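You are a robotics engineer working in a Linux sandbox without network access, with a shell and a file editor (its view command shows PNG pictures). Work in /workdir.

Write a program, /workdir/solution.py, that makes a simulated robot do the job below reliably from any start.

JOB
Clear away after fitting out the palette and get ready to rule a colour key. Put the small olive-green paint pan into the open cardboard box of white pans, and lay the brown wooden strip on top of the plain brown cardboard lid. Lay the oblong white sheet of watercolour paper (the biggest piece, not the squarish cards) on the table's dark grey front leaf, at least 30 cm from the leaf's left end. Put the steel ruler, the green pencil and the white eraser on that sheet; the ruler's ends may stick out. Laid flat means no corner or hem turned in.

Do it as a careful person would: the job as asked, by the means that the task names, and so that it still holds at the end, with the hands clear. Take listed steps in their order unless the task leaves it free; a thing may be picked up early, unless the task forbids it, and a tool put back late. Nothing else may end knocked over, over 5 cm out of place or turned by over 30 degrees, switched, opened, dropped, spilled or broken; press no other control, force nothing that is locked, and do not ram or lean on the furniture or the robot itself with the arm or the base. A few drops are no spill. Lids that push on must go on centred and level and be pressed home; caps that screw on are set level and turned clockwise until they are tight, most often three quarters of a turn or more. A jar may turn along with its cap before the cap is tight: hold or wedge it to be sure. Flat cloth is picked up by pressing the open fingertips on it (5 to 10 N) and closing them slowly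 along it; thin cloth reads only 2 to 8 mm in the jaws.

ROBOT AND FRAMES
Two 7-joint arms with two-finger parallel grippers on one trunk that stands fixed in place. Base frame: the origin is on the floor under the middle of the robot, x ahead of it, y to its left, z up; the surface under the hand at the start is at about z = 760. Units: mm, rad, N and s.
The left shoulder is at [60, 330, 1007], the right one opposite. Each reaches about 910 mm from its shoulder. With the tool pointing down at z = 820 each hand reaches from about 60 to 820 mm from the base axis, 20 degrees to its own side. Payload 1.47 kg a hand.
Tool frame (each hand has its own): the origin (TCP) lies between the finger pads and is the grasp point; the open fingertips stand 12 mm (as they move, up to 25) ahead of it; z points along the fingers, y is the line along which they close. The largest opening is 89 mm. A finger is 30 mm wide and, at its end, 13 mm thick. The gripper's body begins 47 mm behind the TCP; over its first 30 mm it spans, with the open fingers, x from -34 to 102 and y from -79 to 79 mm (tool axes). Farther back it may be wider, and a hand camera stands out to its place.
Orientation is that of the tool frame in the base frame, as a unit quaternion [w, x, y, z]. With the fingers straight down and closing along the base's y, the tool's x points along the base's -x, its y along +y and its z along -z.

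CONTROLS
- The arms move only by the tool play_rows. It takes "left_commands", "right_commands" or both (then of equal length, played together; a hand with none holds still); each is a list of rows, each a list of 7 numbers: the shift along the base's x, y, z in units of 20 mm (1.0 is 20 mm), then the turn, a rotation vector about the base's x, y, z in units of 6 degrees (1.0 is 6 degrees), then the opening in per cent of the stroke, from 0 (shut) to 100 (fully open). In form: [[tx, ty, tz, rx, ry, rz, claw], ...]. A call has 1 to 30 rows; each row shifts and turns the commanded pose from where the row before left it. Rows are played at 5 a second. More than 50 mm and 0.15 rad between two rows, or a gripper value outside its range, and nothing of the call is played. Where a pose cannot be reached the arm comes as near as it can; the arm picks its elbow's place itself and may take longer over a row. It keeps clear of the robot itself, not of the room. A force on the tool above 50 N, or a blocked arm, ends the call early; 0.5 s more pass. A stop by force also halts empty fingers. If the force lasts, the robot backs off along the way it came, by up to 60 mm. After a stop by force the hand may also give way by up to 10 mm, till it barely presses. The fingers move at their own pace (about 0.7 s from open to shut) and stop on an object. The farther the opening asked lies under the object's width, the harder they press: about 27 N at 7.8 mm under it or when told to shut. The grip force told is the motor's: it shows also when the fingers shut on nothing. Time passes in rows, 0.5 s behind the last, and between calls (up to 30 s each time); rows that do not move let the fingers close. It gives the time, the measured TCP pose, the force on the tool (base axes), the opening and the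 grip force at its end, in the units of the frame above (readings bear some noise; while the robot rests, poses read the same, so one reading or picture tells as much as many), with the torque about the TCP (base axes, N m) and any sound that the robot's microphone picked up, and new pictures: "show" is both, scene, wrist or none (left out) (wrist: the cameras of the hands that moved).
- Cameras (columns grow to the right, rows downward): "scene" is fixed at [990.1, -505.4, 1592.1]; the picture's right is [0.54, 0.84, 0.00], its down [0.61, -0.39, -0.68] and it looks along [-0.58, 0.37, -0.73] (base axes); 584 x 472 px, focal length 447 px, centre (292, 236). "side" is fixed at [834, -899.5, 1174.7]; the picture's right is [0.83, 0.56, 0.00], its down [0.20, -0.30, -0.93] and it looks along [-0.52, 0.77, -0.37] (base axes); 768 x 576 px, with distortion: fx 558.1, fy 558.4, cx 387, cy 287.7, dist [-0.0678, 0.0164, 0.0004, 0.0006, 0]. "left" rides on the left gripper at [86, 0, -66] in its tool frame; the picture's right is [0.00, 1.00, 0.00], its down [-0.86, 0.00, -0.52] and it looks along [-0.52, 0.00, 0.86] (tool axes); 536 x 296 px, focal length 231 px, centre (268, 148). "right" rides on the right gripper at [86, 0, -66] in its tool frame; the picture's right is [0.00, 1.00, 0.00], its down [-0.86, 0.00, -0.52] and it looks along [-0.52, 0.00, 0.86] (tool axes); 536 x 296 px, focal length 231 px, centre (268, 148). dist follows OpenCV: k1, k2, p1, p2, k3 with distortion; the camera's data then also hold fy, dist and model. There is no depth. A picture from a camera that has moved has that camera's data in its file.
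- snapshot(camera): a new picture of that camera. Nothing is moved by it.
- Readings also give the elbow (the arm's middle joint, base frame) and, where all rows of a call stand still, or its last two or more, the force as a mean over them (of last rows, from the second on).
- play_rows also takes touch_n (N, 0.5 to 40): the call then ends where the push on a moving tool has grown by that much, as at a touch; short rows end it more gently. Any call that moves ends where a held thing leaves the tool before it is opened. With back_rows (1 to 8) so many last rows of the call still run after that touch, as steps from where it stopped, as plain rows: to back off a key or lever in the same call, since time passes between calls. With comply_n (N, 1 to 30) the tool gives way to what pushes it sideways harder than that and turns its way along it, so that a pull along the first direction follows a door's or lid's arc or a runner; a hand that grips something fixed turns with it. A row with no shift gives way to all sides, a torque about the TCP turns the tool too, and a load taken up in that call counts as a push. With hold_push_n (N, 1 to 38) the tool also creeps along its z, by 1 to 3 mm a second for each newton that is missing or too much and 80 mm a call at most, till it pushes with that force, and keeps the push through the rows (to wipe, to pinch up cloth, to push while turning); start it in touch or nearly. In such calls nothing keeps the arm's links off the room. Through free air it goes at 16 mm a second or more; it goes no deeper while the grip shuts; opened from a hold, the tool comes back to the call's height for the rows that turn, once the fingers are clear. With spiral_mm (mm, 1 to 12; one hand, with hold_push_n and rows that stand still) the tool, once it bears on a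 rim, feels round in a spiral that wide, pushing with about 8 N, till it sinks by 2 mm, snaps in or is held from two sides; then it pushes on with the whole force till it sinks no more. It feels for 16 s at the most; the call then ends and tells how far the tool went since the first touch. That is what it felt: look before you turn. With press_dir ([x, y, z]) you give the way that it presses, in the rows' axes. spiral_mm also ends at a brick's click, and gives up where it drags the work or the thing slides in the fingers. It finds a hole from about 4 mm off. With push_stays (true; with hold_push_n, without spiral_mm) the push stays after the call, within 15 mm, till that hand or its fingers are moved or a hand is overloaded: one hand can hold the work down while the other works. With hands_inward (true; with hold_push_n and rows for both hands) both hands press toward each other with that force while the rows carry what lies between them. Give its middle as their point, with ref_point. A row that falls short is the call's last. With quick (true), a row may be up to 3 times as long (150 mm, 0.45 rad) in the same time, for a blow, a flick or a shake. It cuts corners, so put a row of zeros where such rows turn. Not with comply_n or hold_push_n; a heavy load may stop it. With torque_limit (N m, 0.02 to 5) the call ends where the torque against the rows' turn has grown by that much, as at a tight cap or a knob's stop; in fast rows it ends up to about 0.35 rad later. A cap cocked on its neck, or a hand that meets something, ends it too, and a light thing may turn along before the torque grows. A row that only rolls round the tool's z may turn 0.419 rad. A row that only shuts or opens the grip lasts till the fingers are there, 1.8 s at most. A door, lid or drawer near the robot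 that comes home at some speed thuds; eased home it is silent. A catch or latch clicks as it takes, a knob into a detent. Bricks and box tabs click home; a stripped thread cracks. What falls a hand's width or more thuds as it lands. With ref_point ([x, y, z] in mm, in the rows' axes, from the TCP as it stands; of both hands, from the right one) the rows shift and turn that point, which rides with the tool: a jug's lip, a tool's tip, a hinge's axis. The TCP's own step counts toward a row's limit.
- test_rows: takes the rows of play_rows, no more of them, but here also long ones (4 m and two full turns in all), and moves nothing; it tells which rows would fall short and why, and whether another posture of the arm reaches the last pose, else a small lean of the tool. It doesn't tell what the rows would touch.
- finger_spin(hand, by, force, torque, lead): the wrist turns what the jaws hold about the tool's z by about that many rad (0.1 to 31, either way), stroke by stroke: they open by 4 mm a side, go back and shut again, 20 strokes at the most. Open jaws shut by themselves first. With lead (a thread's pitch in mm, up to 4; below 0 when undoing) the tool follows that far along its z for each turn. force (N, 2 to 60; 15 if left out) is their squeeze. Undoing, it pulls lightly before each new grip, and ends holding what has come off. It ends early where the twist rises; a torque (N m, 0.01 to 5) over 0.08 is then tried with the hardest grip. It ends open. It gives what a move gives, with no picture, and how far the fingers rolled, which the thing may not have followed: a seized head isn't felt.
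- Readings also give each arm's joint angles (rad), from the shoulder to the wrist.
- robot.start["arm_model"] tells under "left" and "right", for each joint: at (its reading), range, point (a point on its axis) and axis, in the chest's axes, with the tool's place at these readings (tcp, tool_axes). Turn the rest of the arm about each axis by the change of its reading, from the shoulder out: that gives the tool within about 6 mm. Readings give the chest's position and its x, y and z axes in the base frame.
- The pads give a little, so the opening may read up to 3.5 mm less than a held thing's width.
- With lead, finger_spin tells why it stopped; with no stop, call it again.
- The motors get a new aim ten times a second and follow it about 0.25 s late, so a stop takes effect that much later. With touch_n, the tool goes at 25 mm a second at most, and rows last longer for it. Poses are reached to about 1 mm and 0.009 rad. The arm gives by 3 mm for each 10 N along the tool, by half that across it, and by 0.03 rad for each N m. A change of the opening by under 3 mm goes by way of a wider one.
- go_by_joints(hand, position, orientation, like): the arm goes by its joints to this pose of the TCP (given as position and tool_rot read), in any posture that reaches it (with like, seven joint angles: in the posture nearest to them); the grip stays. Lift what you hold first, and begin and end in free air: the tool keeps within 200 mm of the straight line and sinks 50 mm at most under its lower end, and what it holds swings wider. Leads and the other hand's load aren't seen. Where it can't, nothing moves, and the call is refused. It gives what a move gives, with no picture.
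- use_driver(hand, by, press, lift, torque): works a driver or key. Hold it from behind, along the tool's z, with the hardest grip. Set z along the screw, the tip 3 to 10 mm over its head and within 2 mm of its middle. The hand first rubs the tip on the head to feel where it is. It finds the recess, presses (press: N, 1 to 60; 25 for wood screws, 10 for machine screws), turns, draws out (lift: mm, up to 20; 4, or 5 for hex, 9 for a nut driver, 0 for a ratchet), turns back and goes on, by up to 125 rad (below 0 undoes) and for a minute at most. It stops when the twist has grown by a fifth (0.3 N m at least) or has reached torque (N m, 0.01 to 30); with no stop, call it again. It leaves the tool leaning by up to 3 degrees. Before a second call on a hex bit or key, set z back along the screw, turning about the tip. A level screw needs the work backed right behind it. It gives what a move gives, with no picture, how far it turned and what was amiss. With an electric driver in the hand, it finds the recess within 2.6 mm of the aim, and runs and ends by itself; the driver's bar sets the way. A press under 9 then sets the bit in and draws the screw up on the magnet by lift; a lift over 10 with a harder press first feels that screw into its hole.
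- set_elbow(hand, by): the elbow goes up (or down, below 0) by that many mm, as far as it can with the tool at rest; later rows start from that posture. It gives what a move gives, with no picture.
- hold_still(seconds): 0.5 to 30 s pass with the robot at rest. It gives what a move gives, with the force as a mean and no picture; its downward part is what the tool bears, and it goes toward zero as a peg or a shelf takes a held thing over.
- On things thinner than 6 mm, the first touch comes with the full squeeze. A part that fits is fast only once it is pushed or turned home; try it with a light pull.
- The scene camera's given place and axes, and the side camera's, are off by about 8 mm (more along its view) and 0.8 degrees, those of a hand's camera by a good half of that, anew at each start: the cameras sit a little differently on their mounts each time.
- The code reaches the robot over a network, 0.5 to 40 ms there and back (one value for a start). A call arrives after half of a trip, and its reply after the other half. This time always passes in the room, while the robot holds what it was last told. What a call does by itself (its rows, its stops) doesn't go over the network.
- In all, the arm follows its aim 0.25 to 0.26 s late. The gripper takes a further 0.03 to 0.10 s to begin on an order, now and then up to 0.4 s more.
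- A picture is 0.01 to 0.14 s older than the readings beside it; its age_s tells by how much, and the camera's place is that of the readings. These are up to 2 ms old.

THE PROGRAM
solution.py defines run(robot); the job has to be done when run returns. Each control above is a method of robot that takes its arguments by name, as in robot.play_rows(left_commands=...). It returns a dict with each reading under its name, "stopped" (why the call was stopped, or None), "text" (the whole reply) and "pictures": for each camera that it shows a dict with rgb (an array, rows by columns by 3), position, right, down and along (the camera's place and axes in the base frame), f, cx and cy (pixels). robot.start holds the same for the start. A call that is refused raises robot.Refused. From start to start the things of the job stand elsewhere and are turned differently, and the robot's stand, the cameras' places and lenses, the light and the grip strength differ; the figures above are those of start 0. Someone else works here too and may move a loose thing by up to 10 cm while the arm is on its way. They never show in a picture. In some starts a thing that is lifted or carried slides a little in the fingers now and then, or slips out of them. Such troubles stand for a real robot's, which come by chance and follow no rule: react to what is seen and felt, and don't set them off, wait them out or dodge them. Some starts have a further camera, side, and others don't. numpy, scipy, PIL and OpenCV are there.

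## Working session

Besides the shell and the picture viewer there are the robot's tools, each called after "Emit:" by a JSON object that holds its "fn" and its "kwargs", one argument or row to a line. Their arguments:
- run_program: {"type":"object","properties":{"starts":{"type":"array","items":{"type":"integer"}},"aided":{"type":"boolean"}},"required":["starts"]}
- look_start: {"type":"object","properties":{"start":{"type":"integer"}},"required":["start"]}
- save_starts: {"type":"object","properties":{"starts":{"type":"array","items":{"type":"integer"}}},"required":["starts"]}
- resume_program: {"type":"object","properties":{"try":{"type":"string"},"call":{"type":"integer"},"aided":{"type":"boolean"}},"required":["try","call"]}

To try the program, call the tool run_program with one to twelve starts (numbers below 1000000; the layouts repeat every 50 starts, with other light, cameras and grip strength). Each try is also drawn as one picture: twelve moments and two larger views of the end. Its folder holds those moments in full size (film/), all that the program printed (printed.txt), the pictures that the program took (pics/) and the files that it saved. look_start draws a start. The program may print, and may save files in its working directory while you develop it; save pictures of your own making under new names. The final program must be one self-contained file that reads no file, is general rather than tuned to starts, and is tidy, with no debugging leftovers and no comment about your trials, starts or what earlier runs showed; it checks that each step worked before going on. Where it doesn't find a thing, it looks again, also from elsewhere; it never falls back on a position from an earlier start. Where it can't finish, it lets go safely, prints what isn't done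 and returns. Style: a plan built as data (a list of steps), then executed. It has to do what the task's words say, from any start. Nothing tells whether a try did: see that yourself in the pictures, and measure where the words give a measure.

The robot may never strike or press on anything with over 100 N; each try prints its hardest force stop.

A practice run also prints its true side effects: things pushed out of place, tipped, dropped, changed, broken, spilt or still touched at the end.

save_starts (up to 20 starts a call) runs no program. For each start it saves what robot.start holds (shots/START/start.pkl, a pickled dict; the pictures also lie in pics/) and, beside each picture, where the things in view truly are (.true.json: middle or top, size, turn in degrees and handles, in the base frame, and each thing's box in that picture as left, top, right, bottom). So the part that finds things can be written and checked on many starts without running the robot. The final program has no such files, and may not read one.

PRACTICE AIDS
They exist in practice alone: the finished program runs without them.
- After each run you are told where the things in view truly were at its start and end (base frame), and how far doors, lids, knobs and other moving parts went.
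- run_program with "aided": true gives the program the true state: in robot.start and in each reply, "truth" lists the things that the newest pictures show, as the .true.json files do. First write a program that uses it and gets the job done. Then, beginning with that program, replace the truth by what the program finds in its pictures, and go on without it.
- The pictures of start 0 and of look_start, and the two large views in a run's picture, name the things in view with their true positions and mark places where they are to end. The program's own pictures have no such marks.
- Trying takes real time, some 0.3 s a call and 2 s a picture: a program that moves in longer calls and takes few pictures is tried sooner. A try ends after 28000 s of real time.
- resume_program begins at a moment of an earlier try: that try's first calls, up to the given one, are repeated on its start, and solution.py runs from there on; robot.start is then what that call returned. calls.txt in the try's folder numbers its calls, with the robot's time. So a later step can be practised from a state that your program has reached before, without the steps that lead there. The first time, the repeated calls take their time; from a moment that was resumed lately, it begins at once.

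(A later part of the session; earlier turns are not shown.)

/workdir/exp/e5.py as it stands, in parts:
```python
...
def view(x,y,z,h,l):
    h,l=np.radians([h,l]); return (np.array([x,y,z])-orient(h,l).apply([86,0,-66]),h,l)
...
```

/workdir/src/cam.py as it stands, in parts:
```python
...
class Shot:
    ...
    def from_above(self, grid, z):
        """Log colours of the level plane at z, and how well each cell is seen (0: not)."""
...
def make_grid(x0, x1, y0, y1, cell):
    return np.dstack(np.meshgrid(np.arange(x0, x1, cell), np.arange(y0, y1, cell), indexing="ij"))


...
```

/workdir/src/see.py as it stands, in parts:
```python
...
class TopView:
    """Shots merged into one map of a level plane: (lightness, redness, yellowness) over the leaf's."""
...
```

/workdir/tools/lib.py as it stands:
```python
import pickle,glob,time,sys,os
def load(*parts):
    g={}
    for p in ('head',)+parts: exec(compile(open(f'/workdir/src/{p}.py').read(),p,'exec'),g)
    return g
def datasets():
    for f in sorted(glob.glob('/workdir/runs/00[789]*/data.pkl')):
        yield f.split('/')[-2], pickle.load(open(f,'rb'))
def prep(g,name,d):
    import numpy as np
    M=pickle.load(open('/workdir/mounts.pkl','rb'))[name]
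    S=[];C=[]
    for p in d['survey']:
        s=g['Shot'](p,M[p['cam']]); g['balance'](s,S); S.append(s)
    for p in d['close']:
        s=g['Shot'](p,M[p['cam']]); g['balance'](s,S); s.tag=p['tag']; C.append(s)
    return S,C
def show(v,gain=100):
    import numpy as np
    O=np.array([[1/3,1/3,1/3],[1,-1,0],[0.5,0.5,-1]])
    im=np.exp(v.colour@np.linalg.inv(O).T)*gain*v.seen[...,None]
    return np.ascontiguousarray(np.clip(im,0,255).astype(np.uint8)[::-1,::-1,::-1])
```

View /workdir/pics/m.png

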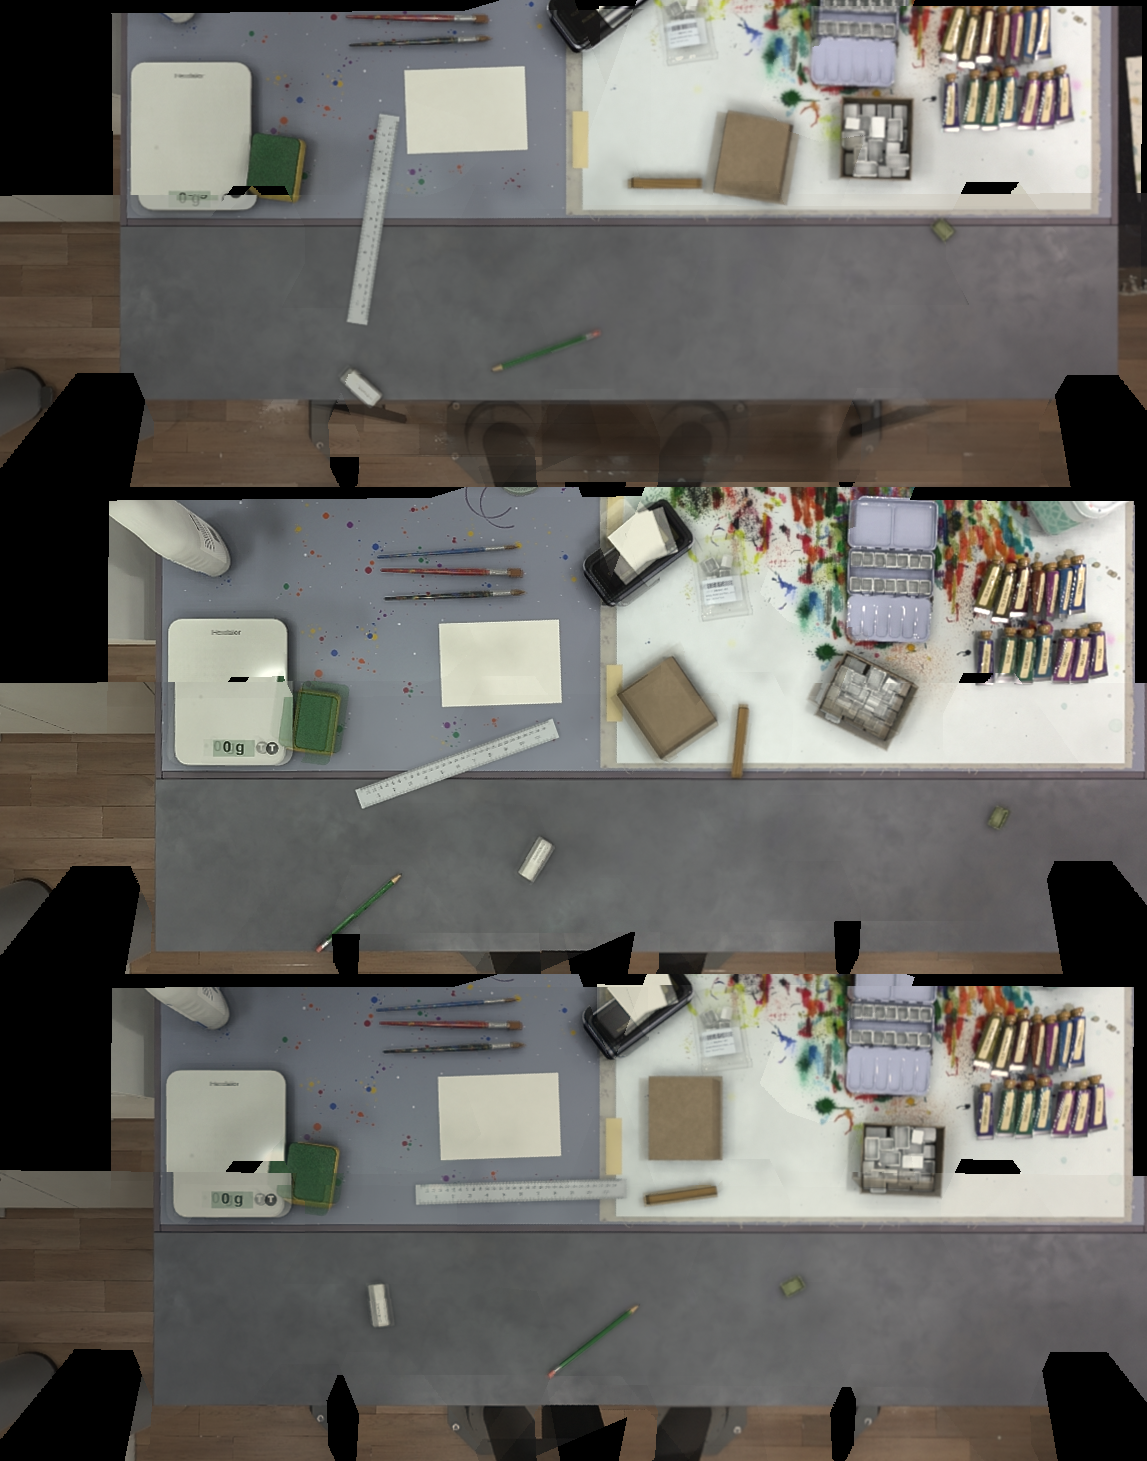

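```bash
cd /workdir; cat > tools/t_pen.py <<'E'
from lib import *
g=load('cam','see'); globals().update(g); np.set_printoptions(precision=2,suppress=True,linewidth=200)
prof=[];ims=[];box=[]
for name,d in datasets():
    S,C=prep(g,name,d); t=d['truth']['pencil']; s=[c for c in C if c.tag=='pencil'][0]
    a=np.radians(t['yaw']); e=np.array([np.cos(a),np.sin(a)]); n=np.array([-e[1],e[0]])
    G=make_grid(-12,12.1,-100,100.1,0.5); P=np.array(t['centre'][:2])+G[...,1:]*e+G[...,:1]*n
    c,w=s.from_above(P,764); c=c-s.leaf_colour
    prof.append((c@OPPONENT.T)[22:27].mean(0)); ims.append(np.clip(np.exp(c)*100,0,255))
    t=d['truth']['cardboard box']; s=[c for c in C if c.tag=='cardboard box'][0]
    a=np.radians(t['yaw']); e=np.array([np.cos(a),np.sin(a)]); n=np.array([-e[1],e[0]])
    G=make_grid(-65,65,-65,65,0.5); P=np.array(t['centre'][:2])+G[...,:1]*e+G[...,1:]*n
    c,w=s.from_above(P,794); box.append(np.clip(np.exp(c-s.leaf_colour)*110,0,255))
m=np.mean(prof,0)
for i in list(range(20,76,4))+list(range(328,384,4)): print(-100+i/2,m[i],end=' | ')
A=np.vstack(ims[:8]); B=np.vstack([np.hstack(box[:3]),np.hstack(box[3:6])])
out=np.zeros((520,1200,3)); out[:A.shape[0],:401]=A; out[:,410:1190]=B
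cv2.imwrite('/workdir/pics/m.png',out[...,::-1].astype(np.uint8))
E
cd tools; python3 t_pen.py
```

```text
-90.0 [-0.19  0.09  0.09] | -88.0 [-0.07  0.26  0.22] | -86.0 [0.23 0.42 0.32] | -84.0 [0.27 0.45 0.35] | -82.0 [0.27 0.45 0.34] | -80.0 [0.27 0.41 0.32] | -78.0 [0.3  0.27 0.23] | -76.0 [0.36 0.09 0.11] | -74.0 [0.42 0.01 0.06] | -72.0 [0.43 0.01 0.06] | -70.0 [0.44 0.01 0.06] | -68.0 [ 0.46 -0.    0.06] | -66.0 [ 0.37 -0.06  0.07] | -64.0 [-0.07 -0.28  0.15] | 64.0 [-0.19 -0.52  0.23] | 66.0 [-0.2  -0.49  0.24] | 68.0 [-0.12 -0.28  0.35] | 70.0 [0.29 0.04 0.39] | 72.0 [0.43 0.14 0.39] | 74.0 [0.42 0.15 0.39] | 76.0 [0.39 0.14 0.37] | 78.0 [0.35 0.13 0.35] | 80.0 [0.3  0.12 0.31] | 82.0 [0.14 0.09 0.23] | 84.0 [-0.23  0.03  0.1 ] | 86.0 [-0.13 -0.01  0.  ] | 88.0 [-0.05 -0.02 -0.  ] | 90.0 [-0.03 -0.02 -0.  ] | 
```

View /workdir/pics/m.png

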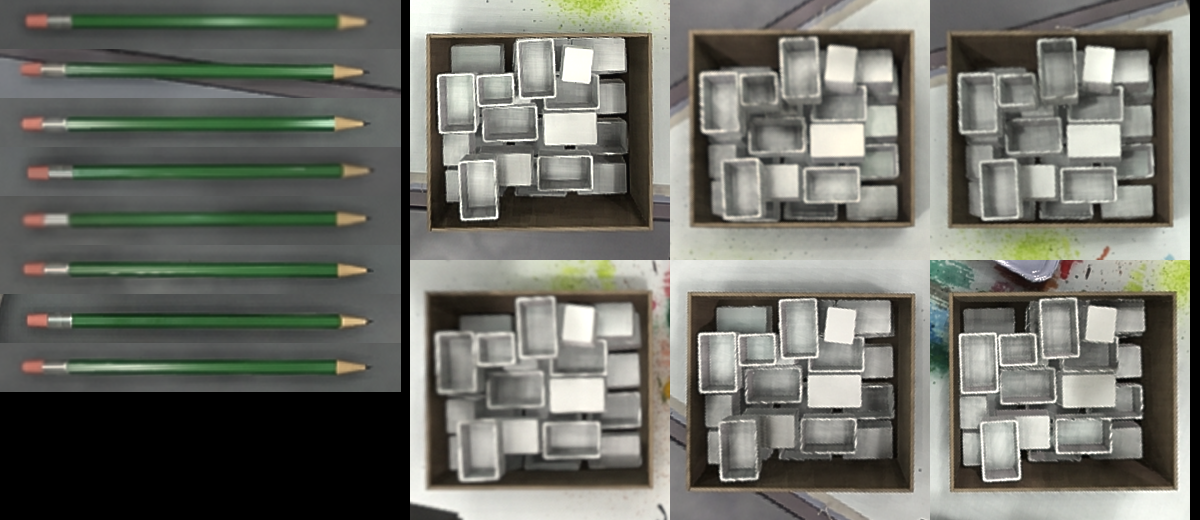

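```bash
cd /workdir; cat > src/things.py <<'E'
@dataclass(frozen=True)
class Kind:
    """What a thing is like. Sizes are in mm; colours as in TopView, each with its spread."""
    name: str
    length: float
    width: float
    height: float
    colour: tuple
    spread: tuple
    filling: tuple = None        # colour and spread of what an open box holds
    seen_length: float = None    # the part that has the colour, if not the whole
    look_from: float = 170       # camera distance for a close look


PAN = Kind("olive pan", 30, 19, 10, (-0.1, -0.05, 0.31), (0.55, 0.07, 0.11))
STRIP = Kind("wooden strip", 108, 15, 10, (-0.05, 0.21, 0.57), (0.45, 0.08, 0.12))
BOX = Kind("box of pans", 112, 98, 34, (-0.4, 0.14, 0.33), (0.7, 0.11, 0.17),
           filling=((0.1, 0.0, 0.06), (0.7, 0.07, 0.1)), look_from=190)
LID = Kind("cardboard lid", 118, 104, 20, (0.1, 0.12, 0.31), (0.35, 0.06, 0.08), look_from=210)
SHEET = Kind("sheet", 180, 125, 0.5, (0.72, 0.02, 0.09), (0.3, 0.05, 0.06), look_from=250)
RULER = Kind("ruler", 315, 30, 2, (0.6, -0.01, 0.025), (0.28, 0.05, 0.055), look_from=310)
PENCIL = Kind("pencil", 173, 7.5, 7, (-0.2, -0.48, 0.24), (0.7, 0.26, 0.18), seen_length=133, look_from=210)
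ERASER = Kind("eraser", 62, 22, 12, (0.7, 0.02, 0.08), (0.32, 0.06, 0.08))


def direction(angle):
    return np.array([np.cos(angle), np.sin(angle)])


def wrap(angle, period=2 * np.pi):
    return (angle + period / 2) % period - period / 2


@dataclass(frozen=True)
class Pose:
    """Where an oblong thing lies: its middle, the way of its long axis and the level of its foot."""
    x: float
    y: float
    angle: float
    z: float = TABLE_Z

    @property
    def xy(self):
        return np.array([self.x, self.y])

    def to_world(self, local):
        return self.xy + np.asarray(local) @ [direction(self.angle), direction(self.angle + np.pi / 2)]

    def to_local(self, points):
        return (np.asarray(points) - self.xy) @ np.transpose([direction(self.angle), direction(self.angle + np.pi / 2)])

    def offset(self, along=0.0, across=0.0, turn=0.0, up=0.0):
        return Pose(*self.to_world([along, across]), self.angle + turn, self.z + up)

    def corners(self, length, width):
        return self.to_world(np.array([(1, 1), (-1, 1), (-1, -1), (1, -1)]) * (length / 2, width / 2))
E
cat > src/find.py <<'E'
def likeness(colours, mean, spread):
    d2 = (((colours - np.float32(mean)) / np.float32(spread)) ** 2).sum(-1)
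    return 1 / (1 + (d2 / 1.5) ** 2)


class Matcher:
    """Scores how well an oblong of one kind fits a top view at given poses."""

    def __init__(self, view, kind):
        self.view, self.kind = view, kind
        self.half = np.array([kind.seen_length or kind.length, kind.width]) / 2
        rim = likeness(view.colour, kind.colour, kind.spread)
        self.inner = likeness(view.colour, *kind.filling) if kind.filling else rim
        self.layers = np.dstack([view.colour * np.float32([1, 2, 2]), rim])
        self.cover = np.dstack([self.inner * view.seen, view.seen]).astype(np.float32)

    def sample(self, image, poses, local):
        c, s = np.cos(poses[:, 2:]), np.sin(poses[:, 2:])
        x, y = ((poses[:, :2] - self.view.grid[0, 0]) / self.view.cell).T[..., None]
        u, v = local.T / self.view.cell
        return cv2.remap(image, np.float32(y + u * s + v * c), np.float32(x + u * c - v * s), cv2.INTER_LINEAR)

    def fill(self, poses):
        """The likeness of the oblong's inside, and the share of it that is in view."""
        span = self.half - min(10, self.half[1] * 0.55)
        local = np.array([(u, v) for u in np.linspace(-1, 1, 9) for v in (-1, 0, 1)]) * span
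        like, seen = self.sample(self.cover, poses, local).mean(1).T
        return like / (seen + 1e-3), seen

    def sides(self, poses, reach, count):
        """For each side: how far it parts the kind's colour from something else."""
        along = np.linspace(-0.85, 0.85, count)
        normals = np.repeat([(1, 0), (-1, 0), (0, 1), (0, -1)], count, axis=0)
        points = (normals + np.tile(along, 4)[:, None] * (normals == 0)) * self.half
        inward = 1.3 if self.kind.filling else np.minimum(reach, self.half * 0.6)
        inside = self.sample(self.layers, poses, points - normals * inward)
        outside = self.sample(self.layers, poses, points + normals * reach)
        seen = self.sample(self.cover, poses, points + normals * reach)[..., 1] > 0.99
        step = np.linalg.norm(inside[..., :3] - outside[..., :3], axis=-1)
        edge = np.where(seen, step / (step + 0.15) * (0.3 + 0.7 * inside[..., 3]), 0.2)
        return edge.reshape(len(poses), 4, count).mean(2)

    def score(self, poses, reach, count=6):
        out = []
        for part in np.array_split(poses, len(poses) // 20000 + 1):
            like, seen = self.fill(part)
            edges = np.exp(np.log(self.sides(part, reach, count) + 0.02).mean(1))
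            out.append(like * edges * np.minimum(1, seen / 0.7))
        return np.concatenate(out)

    def refine(self, pose):
        steps = np.array(list(itertools.product(range(-2, 3), repeat=3))) / (1, 1, self.half.max())
        for size, reach in ((2.5, 4.0), (1.2, 2.5), (0.6, 2.0), (0.3, 2.0)):
            for _ in range(4):
                trials = pose + steps * size
                scores = self.score(trials, reach, 16)
                if scores.max() <= scores[len(steps) // 2]:
                    break
                pose = trials[scores.argmax()]
        return float(self.score(pose[None], 3.0, 16)[0]), pose

    def search(self, allowed):
        """The best fits whose middles lie in the allowed cells, as (score, pose), best first."""
        step = float(np.clip(self.half[1] / 2, 3, 6))
        every = max(1, round(step / self.view.cell))
        size = max(1, round(self.half[1] / self.view.cell))
        likely = (cv2.blur(self.cover[..., 0], (size, size)) > 0.25) & allowed
        if self.kind.filling:
            wall = cv2.blur(self.layers[..., 3] * self.view.seen, (3 * size, 3 * size))
            likely &= wall > 0.02
        spots = self.view.grid[::every, ::every][likely[::every, ::every]]
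        angles = np.arange(0, np.pi, min(0.26, 1.3 * step / np.linalg.norm(self.half)))
        if not len(spots):
            return []
        poses = np.c_[np.repeat(spots, len(angles), axis=0), np.tile(angles, len(spots))]
        scores = self.score(poses, step, 4)
        fits = []
        while len(fits) < 6 and scores.max() > 0.03:
            best = poses[scores.argmax()]
            fits.append(self.refine(best))
            close = np.linalg.norm(poses[:, :2] - best[:2], axis=1) < 4 * step
            scores[close & (abs(wrap(poses[:, 2] - best[2], np.pi)) < 0.5)] = 0
        return sorted(fits, key=lambda fit: -fit[0])
E
cat > tools/t_find.py <<'E'
from lib import *
g=load('cam','see','things','find'); globals().update(g); np.set_printoptions(precision=2,suppress=True,linewidth=200)
K={'pan':PAN,'cardboard box':BOX,'wooden strip':STRIP,'cardboard box lid':LID,'watercolour paper sheet':SHEET,'steel ruler':RULER,'pencil':PENCIL,'eraser':ERASER}
def tp(t):
    if 'corners' in t:
        C=np.array(t['corners'])[:,:2]; e=C[1]-C[0]+C[2]-C[3]; return Pose(*C.mean(0),np.arctan2(e[1],e[0]))
    return Pose(*t['centre'][:2],np.radians(t['yaw']+(90 if t['size'][0]<t['size'][1] else 0)))
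R={}
for name,d in datasets():
    S,C=prep(g,name,d); L=d['truth']['table front leaf']['top']
    for n,k in K.items():
        if len(sys.argv)>1 and not any(a in n for a in sys.argv[1:]): continue
        T=tp(d['truth'][n]); z=760+k.height*(0.65 if k is PENCIL else 1)+(2 if k in(BOX,LID,STRIP) else 0)
        for mode in('survey','close'):
            t=time.time()
            v=TopView(S,z) if mode=='survey' else TopView([c for c in C if c.tag==n][:1],z,(T.x-240,T.x+240,T.y-240,T.y+240),1.0)
            f=Matcher(v,k).search(v.grid[...,0]>L[0]-130)
            good=[(s,p) for s,p in f if np.hypot(*(p[:2]-T.xy))<20 and abs(wrap(p[2]-T.angle,np.pi))<0.3]
            bad=[(s,p) for s,p in f if not(np.hypot(*(p[:2]-T.xy))<20 and abs(wrap(p[2]-T.angle,np.pi))<0.3)]
            e=[*T.to_local(good[0][1][:2]),np.degrees(wrap(good[0][1][2]-T.angle,np.pi))] if good else [np.nan]*3
            R.setdefault((n,mode),[]).append([good[0][0] if good else 0,bad[0][0] if bad else 0,*e,time.time()-t])
            if not good or (bad and bad[0][0]>0.75*good[0][0]): print(name,n,mode,good[:1],bad[:1],T)
for k,v in R.items():
    v=np.array(v); print(k,'true min %.2f med %.2f false max %.2f'%(v[:,0].min(),np.median(v[:,0]),v[:,1].max()),'mean',np.nanmean(v[:,2:5],0),'maxerr',np.nanmax(abs(v[:,2:5]),0),'t %.1f'%v[:,5].mean())
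E
cd tools; time python3 t_find.py
```

```text
007_start0 cardboard box close [(0.33376702666282654, array([ 585.1 , -335.5 ,    1.62]))] [(0.2884438633918762, array([ 599.9, -335.4,    3.1]))] Pose(x=585.0, y=-336.0, angle=np.float64(-1.5184364492350666), z=760.0)
007_start27 cardboard box survey [(0.33498433232307434, array([ 700.3 , -223.8 ,    1.03]))] [(0.2825325131416321, array([ 696.8, -217.2,    2.6]))] Pose(x=701.0, y=-227.0, angle=np.float64(1.0122909661567112), z=760.0)
007_start27 cardboard box close [(0.3201010525226593, array([ 712.1 , -231.5 ,    1.05]))] [(0.3488830029964447, array([ 697.8 , -217.6 ,    2.61]))] Pose(x=701.0, y=-227.0, angle=np.float64(1.0122909661567112), z=760.0)
008_start1 cardboard box survey [(0.3474201261997223, array([ 604.9 , -374.9 ,    1.23]))] [(0.40545159578323364, array([ 602.9 , -370.4 ,    2.86]))] Pose(x=603.0, y=-374.0, angle=np.float64(1.2915436464758039), z=760.0)
008_start1 cardboard box close [(0.36929112672805786, array([ 603.3 , -374.4 ,    1.29]))] [(0.36351272463798523, array([ 612.8 , -371.3 ,    2.89]))] Pose(x=603.0, y=-374.0, angle=np.float64(1.2915436464758039), z=760.0)
009_start12 cardboard box survey [(0.4374659061431885, array([ 698.3 , -193.8 ,    2.12]))] [(0.35420534014701843, array([ 688.2 , -194.2 ,    0.55]))] Pose(x=698.0, y=-195.0, angle=np.float64(-1.0122909661567112), z=760.0)
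009_start12 cardboard box close [(0.4004853367805481, array([ 698.  , -195.6 ,    2.11]))] [(0.3255652189254761, array([ 694.5 , -203.5 ,    0.57]))] Pose(x=698.0, y=-195.0, angle=np.float64(-1.0122909661567112), z=760.0)
009_start18 cardboard box close [(0.4554145336151123, array([ 804.  , -273.9 ,    0.44]))] [(0.36563873291015625, array([ 805.8 , -264.4 ,    2.04]))] Pose(x=804.0, y=-273.0, angle=np.float64(3.5779249665883754), z=760.0)
009_start2 cardboard box survey [(0.49584853649139404, array([ 699.9 , -369.4 ,    0.96]))] [(0.3927663564682007, array([ 708.1 , -370.7 ,    2.57]))] Pose(x=698.0, y=-369.0, angle=np.float64(4.118977034706618), z=760.0)
009_start2 cardboard box close [(0.40718725323677063, array([ 699.  , -369.6 ,    0.98]))] [(0.3695705235004425, array([ 708.5 , -370.  ,    2.58]))] Pose(x=698.0, y=-369.0, angle=np.float64(4.118977034706618), z=760.0)
009_start21 cardboard box survey [(0.4614010751247406, array([ 698.9 , -292.9 ,    1.98]))] [(0.3500370383262634, array([ 693.3 , -303.  ,    0.38]))] Pose(x=698.0, y=-289.0, angle=np.float64(1.9373154697137058), z=760.0)
009_start25 cardboard box survey [(0.3742084801197052, array([ 638. , -376.3,    2.2]))] [(0.36388203501701355, array([ 634.1 , -375.7 ,    0.68]))] Pose(x=626.0, y=-382.0, angle=np.float64(-0.9250245035569946), z=760.0)
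009_start25 cardboard box close [(0.3292984068393707, array([ 626.3 , -382.6 ,    2.21]))] [(0.33853426575660706, array([ 622.2 , -389.8 ,    0.65]))] Pose(x=626.0, y=-382.0, angle=np.float64(-0.9250245035569946), z=760.0)
009_start25 pencil survey [(0.4273349344730377, array([299.3 , 275.6 ,   1.13]))] [(0.3654325604438782, array([618.9 , 483.8 ,   0.61]))] Pose(x=296.0, y=275.0, angle=np.float64(1.0995574287564276), z=760.0)
009_start26 cardboard box survey [(0.4518861472606659, array([ 649.  , -399.7 ,    1.13]))] [(0.37246793508529663, array([ 657.1 , -399.6 ,    2.68]))] Pose(x=646.0, y=-399.0, angle=np.float64(4.241150082346221), z=760.0)
009_start26 cardboard box close [(0.37049248814582825, array([ 656.4, -404.7,    1.1]))] [(0.4135747253894806, array([ 655.5 , -398.1 ,    2.69]))] Pose(x=646.0, y=-399.0, angle=np.float64(4.241150082346221), z=760.0)
009_start3 cardboard box survey [(0.407452255487442, array([ 685.1 , -447.1 ,    1.57]))] [(0.33321070671081543, array([ 694.6 , -442.7 ,   -0.03]))] Pose(x=684.0, y=-448.0, angle=np.float64(4.6600291028248595), z=760.0)
009_start3 cardboard box close [(0.33379918336868286, array([ 696.1 , -449.2 ,    1.52]))] [(0.35109537839889526, array([ 695.9 , -449.2 ,   -0.19]))] Pose(x=684.0, y=-448.0, angle=np.float64(4.6600291028248595), z=760.0)
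009_start4 cardboard box survey [(0.47073444724082947, array([ 678.8 , -418.9 ,    1.65]))] [(0.3616020977497101, array([ 672.1 , -415.  ,    0.08]))] Pose(x=675.0, y=-419.0, angle=np.float64(1.6231562043547265), z=760.0)
009_start6 steel ruler survey [(0.5001837611198425, array([684.5 , 163.6 ,   1.76]))] [(0.3809976279735565, array([ 660.8 , -578.9 ,    1.57]))] Pose(x=684.0, y=164.0, angle=np.float64(-1.3788101090755203), z=760.0)
('pan', 'survey') true min 0.53 med 0.75 false max 0.33 mean [ 0.09 -0.1   0.33] maxerr [1.05 2.52 6.14] t 1.8
('pan', 'close') true min 0.49 med 0.66 false max 0.00 mean [-0.48  0.29  0.68] maxerr [3.11 1.82 2.08] t 0.2
('cardboard box', 'survey') true min 0.33 med 0.46 false max 0.41 mean [-0.14  1.25  0.81] maxerr [ 3.96 13.01  3.7 ] t 4.6
('cardboard box', 'close') true min 0.32 med 0.40 false max 0.41 mean [0.26 0.94 0.33] maxerr [ 2.07 12.15  2.26] t 0.4
('wooden strip', 'survey') true min 0.68 med 0.78 false max 0.34 mean [-0.48  0.23  0.1 ] maxerr [1.61 1.5  0.94] t 1.6
('wooden strip', 'close') true min 0.75 med 0.87 false max 0.33 mean [-0.18  0.09  0.06] maxerr [1.37 1.07 0.49] t 0.2
('cardboard box lid', 'survey') true min 0.70 med 0.78 false max 0.36 mean [-0.05 -0.34  0.  ] maxerr [1.   1.19 0.68] t 1.8
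('cardboard box lid', 'close') true min 0.79 med 0.82 false max 0.35 mean [ 0.24 -0.07  0.04] maxerr [1.06 1.49 0.49] t 0.3
('watercolour paper sheet', 'survey') true min 0.66 med 0.79 false max 0.45 mean [ 0.04 -0.26 -0.22] maxerr [1.25 1.35 0.39] t 2.9
('watercolour paper sheet', 'close') true min 0.45 med 0.72 false max 0.29 mean [ 0.18 -0.37 -0.13] maxerr [1.03 1.63 0.52] t 0.4
('steel ruler', 'survey') true min 0.48 med 0.68 false max 0.41 mean [ 0.26 -0.14 -0.03] maxerr [1.28 1.6  0.6 ] t 3.5
('steel ruler', 'close') true min 0.51 med 0.65 false max 0.40 mean [ 0.47 -0.09 -0.03] maxerr [2.23 1.9  0.93] t 0.5
('pencil', 'survey') true min 0.43 med 0.74 false max 0.39 mean [ 1.47 -0.23  0.08] maxerr [2.95 2.67 1.78] t 1.8
('pencil', 'close') true min 0.44 med 0.68 false max 0.45 mean [ 1.84 -0.13  0.04] maxerr [3.65 1.71 0.64] t 0.2
('eraser', 'survey') true min 0.65 med 0.84 false max 0.49 mean [-0.35 -0.02  0.39] maxerr [1.22 1.37 1.69] t 1.9
('eraser', 'close') true min 0.55 med 0.81 false max 0.51 mean [-0.13 -0.33  0.65] maxerr [1.92 1.73 2.1 ] t 0.2
real	5m17.156s
user	5m18.729s
sys	0m39.659s
```

```bash
cd /workdir && ls && wc -l src/* tools/* exp/* && cat src/head.py src/cam.py
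```

```text
exp
mounts.pkl
pics
runs
shots
solution.py
src
start0
tools
  103 src/cam.py
   83 src/find.py
    8 src/head.py
   34 src/see.py
   56 src/things.py
   22 tools/lib.py
   10 tools/mont.py
   15 tools/t_cal.py
   33 tools/t_col.py
   24 tools/t_find.py
    7 tools/t_mos.py
   18 tools/t_pen.py
   12 tools/truth.py
   40 exp/base.py
   24 exp/e1.py
   26 exp/e2.py
   19 exp/e3.py
   21 exp/e4.py
   69 exp/e5.py
  624 total
import itertools
from dataclasses import dataclass, replace

import cv2
import numpy as np
from scipy.optimize import least_squares
from scipy.spatial.transform import Rotation

TABLE_Z = 760.0

class Shot:
    """One hand-camera picture. `mount` is the camera's correction: turn (rad), shift (mm)."""

    def __init__(self, picture, mount):
        self.mount = mount
        self.given_at = np.array(picture["position"], float)
        self.given_axes = np.array([picture[k] for k in ("right", "down", "along")], float)
        self.f, self.centre = picture["f"], np.array([picture["cx"], picture["cy"]]) - 0.5
        rgb = np.asarray(picture["rgb"], np.float32)
        self.log = np.log(rgb + 6)
        self.glare = rgb.max(2) > 250
        self.clear = np.ones(rgb.shape[:2], np.float32)
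        finger = np.array([(122, 174), (172, 174), (192, 215), (192, 250), (168, 296), (34, 296)])
        cv2.fillPoly(self.clear, [finger, finger * (-1, 1) + (rgb.shape[1], 0)], 0)

    def frame(self):
        axes = Rotation.from_rotvec(self.mount[:3]).as_matrix() @ self.given_axes
        return self.given_at + self.mount[3:] @ self.given_axes, axes

    def pixels(self, points):
        at, axes = self.frame()
        p = (points - at) @ axes.T
        return p[..., :2] / np.maximum(p[..., 2:], 1e-3) * self.f + self.centre

    def rays(self, pixels):
        """The camera's place, and each pixel's sideways run per mm of descent."""
        at, axes = self.frame()
        d = np.c_[(pixels - self.centre) / self.f, np.ones(len(pixels))] @ axes
        return at, d[:, :2] / -d[:, 2:]

    def from_above(self, grid, z):
        """Log colours of the level plane at z, and how well each cell is seen (0: not)."""
        points = np.dstack([grid, np.full(grid.shape[:2], z)])
        uv = self.pixels(points).astype(np.float32)
        colour = cv2.remap(self.log, uv, None, cv2.INTER_CUBIC, borderMode=cv2.BORDER_REPLICATE)
        seen = cv2.remap(self.clear, uv, None, cv2.INTER_LINEAR) > 0.99
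        offset = points - self.frame()[0]
        steep = -offset[..., 2] / np.linalg.norm(offset, axis=2)
        return colour, (seen * (steep > 0.55) * steep ** 3).astype(np.float32)


def make_grid(x0, x1, y0, y1, cell):
    return np.dstack(np.meshgrid(np.arange(x0, x1, cell), np.arange(y0, y1, cell), indexing="ij"))


def match_patches(a, b, grid, tops):
    """Pixels that show the same spots of the table in the shots a and b."""
    (grey_a, seen_a), (grey_b, seen_b) = tops
    half, reach, cell = 9, 12, grid[1, 0, 0] - grid[0, 0, 0]
    room = cv2.erode((seen_a & seen_b).astype(np.uint8), np.ones((2 * half + 9,) * 2), borderValue=0)
    edge = half + reach
    room[:edge] = room[-edge:] = room[:, :edge] = room[:, -edge:] = 0
    corners = cv2.goodFeaturesToTrack(grey_a, 150, 0.002, 12, mask=room, blockSize=9) if room.any() else None
    pairs = []
    for j, i in [] if corners is None else corners.reshape(-1, 2).astype(int):
        fit = cv2.matchTemplate(grey_b[i - edge:i + edge + 1, j - edge:j + edge + 1],
                                grey_a[i - half:i + half + 1, j - half:j + half + 1], cv2.TM_CCOEFF_NORMED)
        m, n = np.unravel_index(fit.argmax(), fit.shape)
        if fit[m, n] < 0.88 or min(m, n) == 0 or max(m, n) == 2 * reach:
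            continue
        dm, dn = np.gradient(fit[m - 1:m + 2, n - 1:n + 2].astype(float))
        mixed = np.gradient(dm, axis=1)[1, 1]
        bend = np.array([[dm[2, 1] - dm[0, 1], mixed], [mixed, dn[1, 2] - dn[1, 0]]])
        if np.linalg.eigvalsh(bend).max() < -0.008:
            shift = np.array([m, n]) - reach - np.linalg.solve(bend, [dm[1, 1], dn[1, 1]])
            pairs.append([[*grid[i, j], TABLE_Z], [*(grid[i, j] + shift * cell), TABLE_Z]])
    pairs = np.array(pairs).reshape(-1, 2, 3)
    return a.pixels(pairs[:, 0]), b.pixels(pairs[:, 1])


def calibrate(shots, mounts):
    """Adjusts the cameras' mounts so that overlapping shots agree on the table top."""
    grid = make_grid(280, 1000, -720, 720, 1.5)
    tops = [(cv2.GaussianBlur(np.exp(c.mean(2) / 2), (0, 0), 0.8), w > 0)
            for c, w in (s.from_above(grid, TABLE_Z) for s in shots)]
    links = [(shots[i], shots[j], *match_patches(shots[i], shots[j], grid, (tops[i], tops[j])))
             for i, j in itertools.combinations(range(len(shots)), 2)]
    links = [link for link in links if len(link[2])]
    spread = np.tile([0.008] * 3 + [4.0] * 3, len(mounts))

    def misfit(x, tolerance):
        for mount, values in zip(mounts, (x * spread).reshape(-1, 6)):
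            mount[:] = values
        errors = []
        for a, b, in_a, in_b in links:
            (at_a, run_a), (at_b, run_b) = a.rays(in_a), b.rays(in_b)
            gap = (at_a[:2] + run_a * (at_a[2] - TABLE_Z - 1)) - (at_b[:2] + run_b * (at_b[2] - TABLE_Z - 1))
            parallax = run_a - run_b
            size = np.linalg.norm(parallax, axis=1) + 1e-6
            along = (gap * parallax).sum(1) / size / np.hypot(1, 1.5 * size)
            across = (gap[:, 0] * parallax[:, 1] - gap[:, 1] * parallax[:, 0]) / size
            e = np.c_[along, across] / tolerance
            r2 = (e ** 2).sum(1, keepdims=True) + 1e-9
            errors.append((e * np.sqrt(np.log1p(r2) / r2)).ravel())
        return np.concatenate(errors + [x])

    x = np.concatenate(mounts) / spread
    for tolerance in (4.0, 1.5, 0.7):
        x = least_squares(misfit, x, args=(tolerance,), max_nfev=25).x
    misfit(x, 1.0)
    return sum(len(link[2]) for link in links)
```

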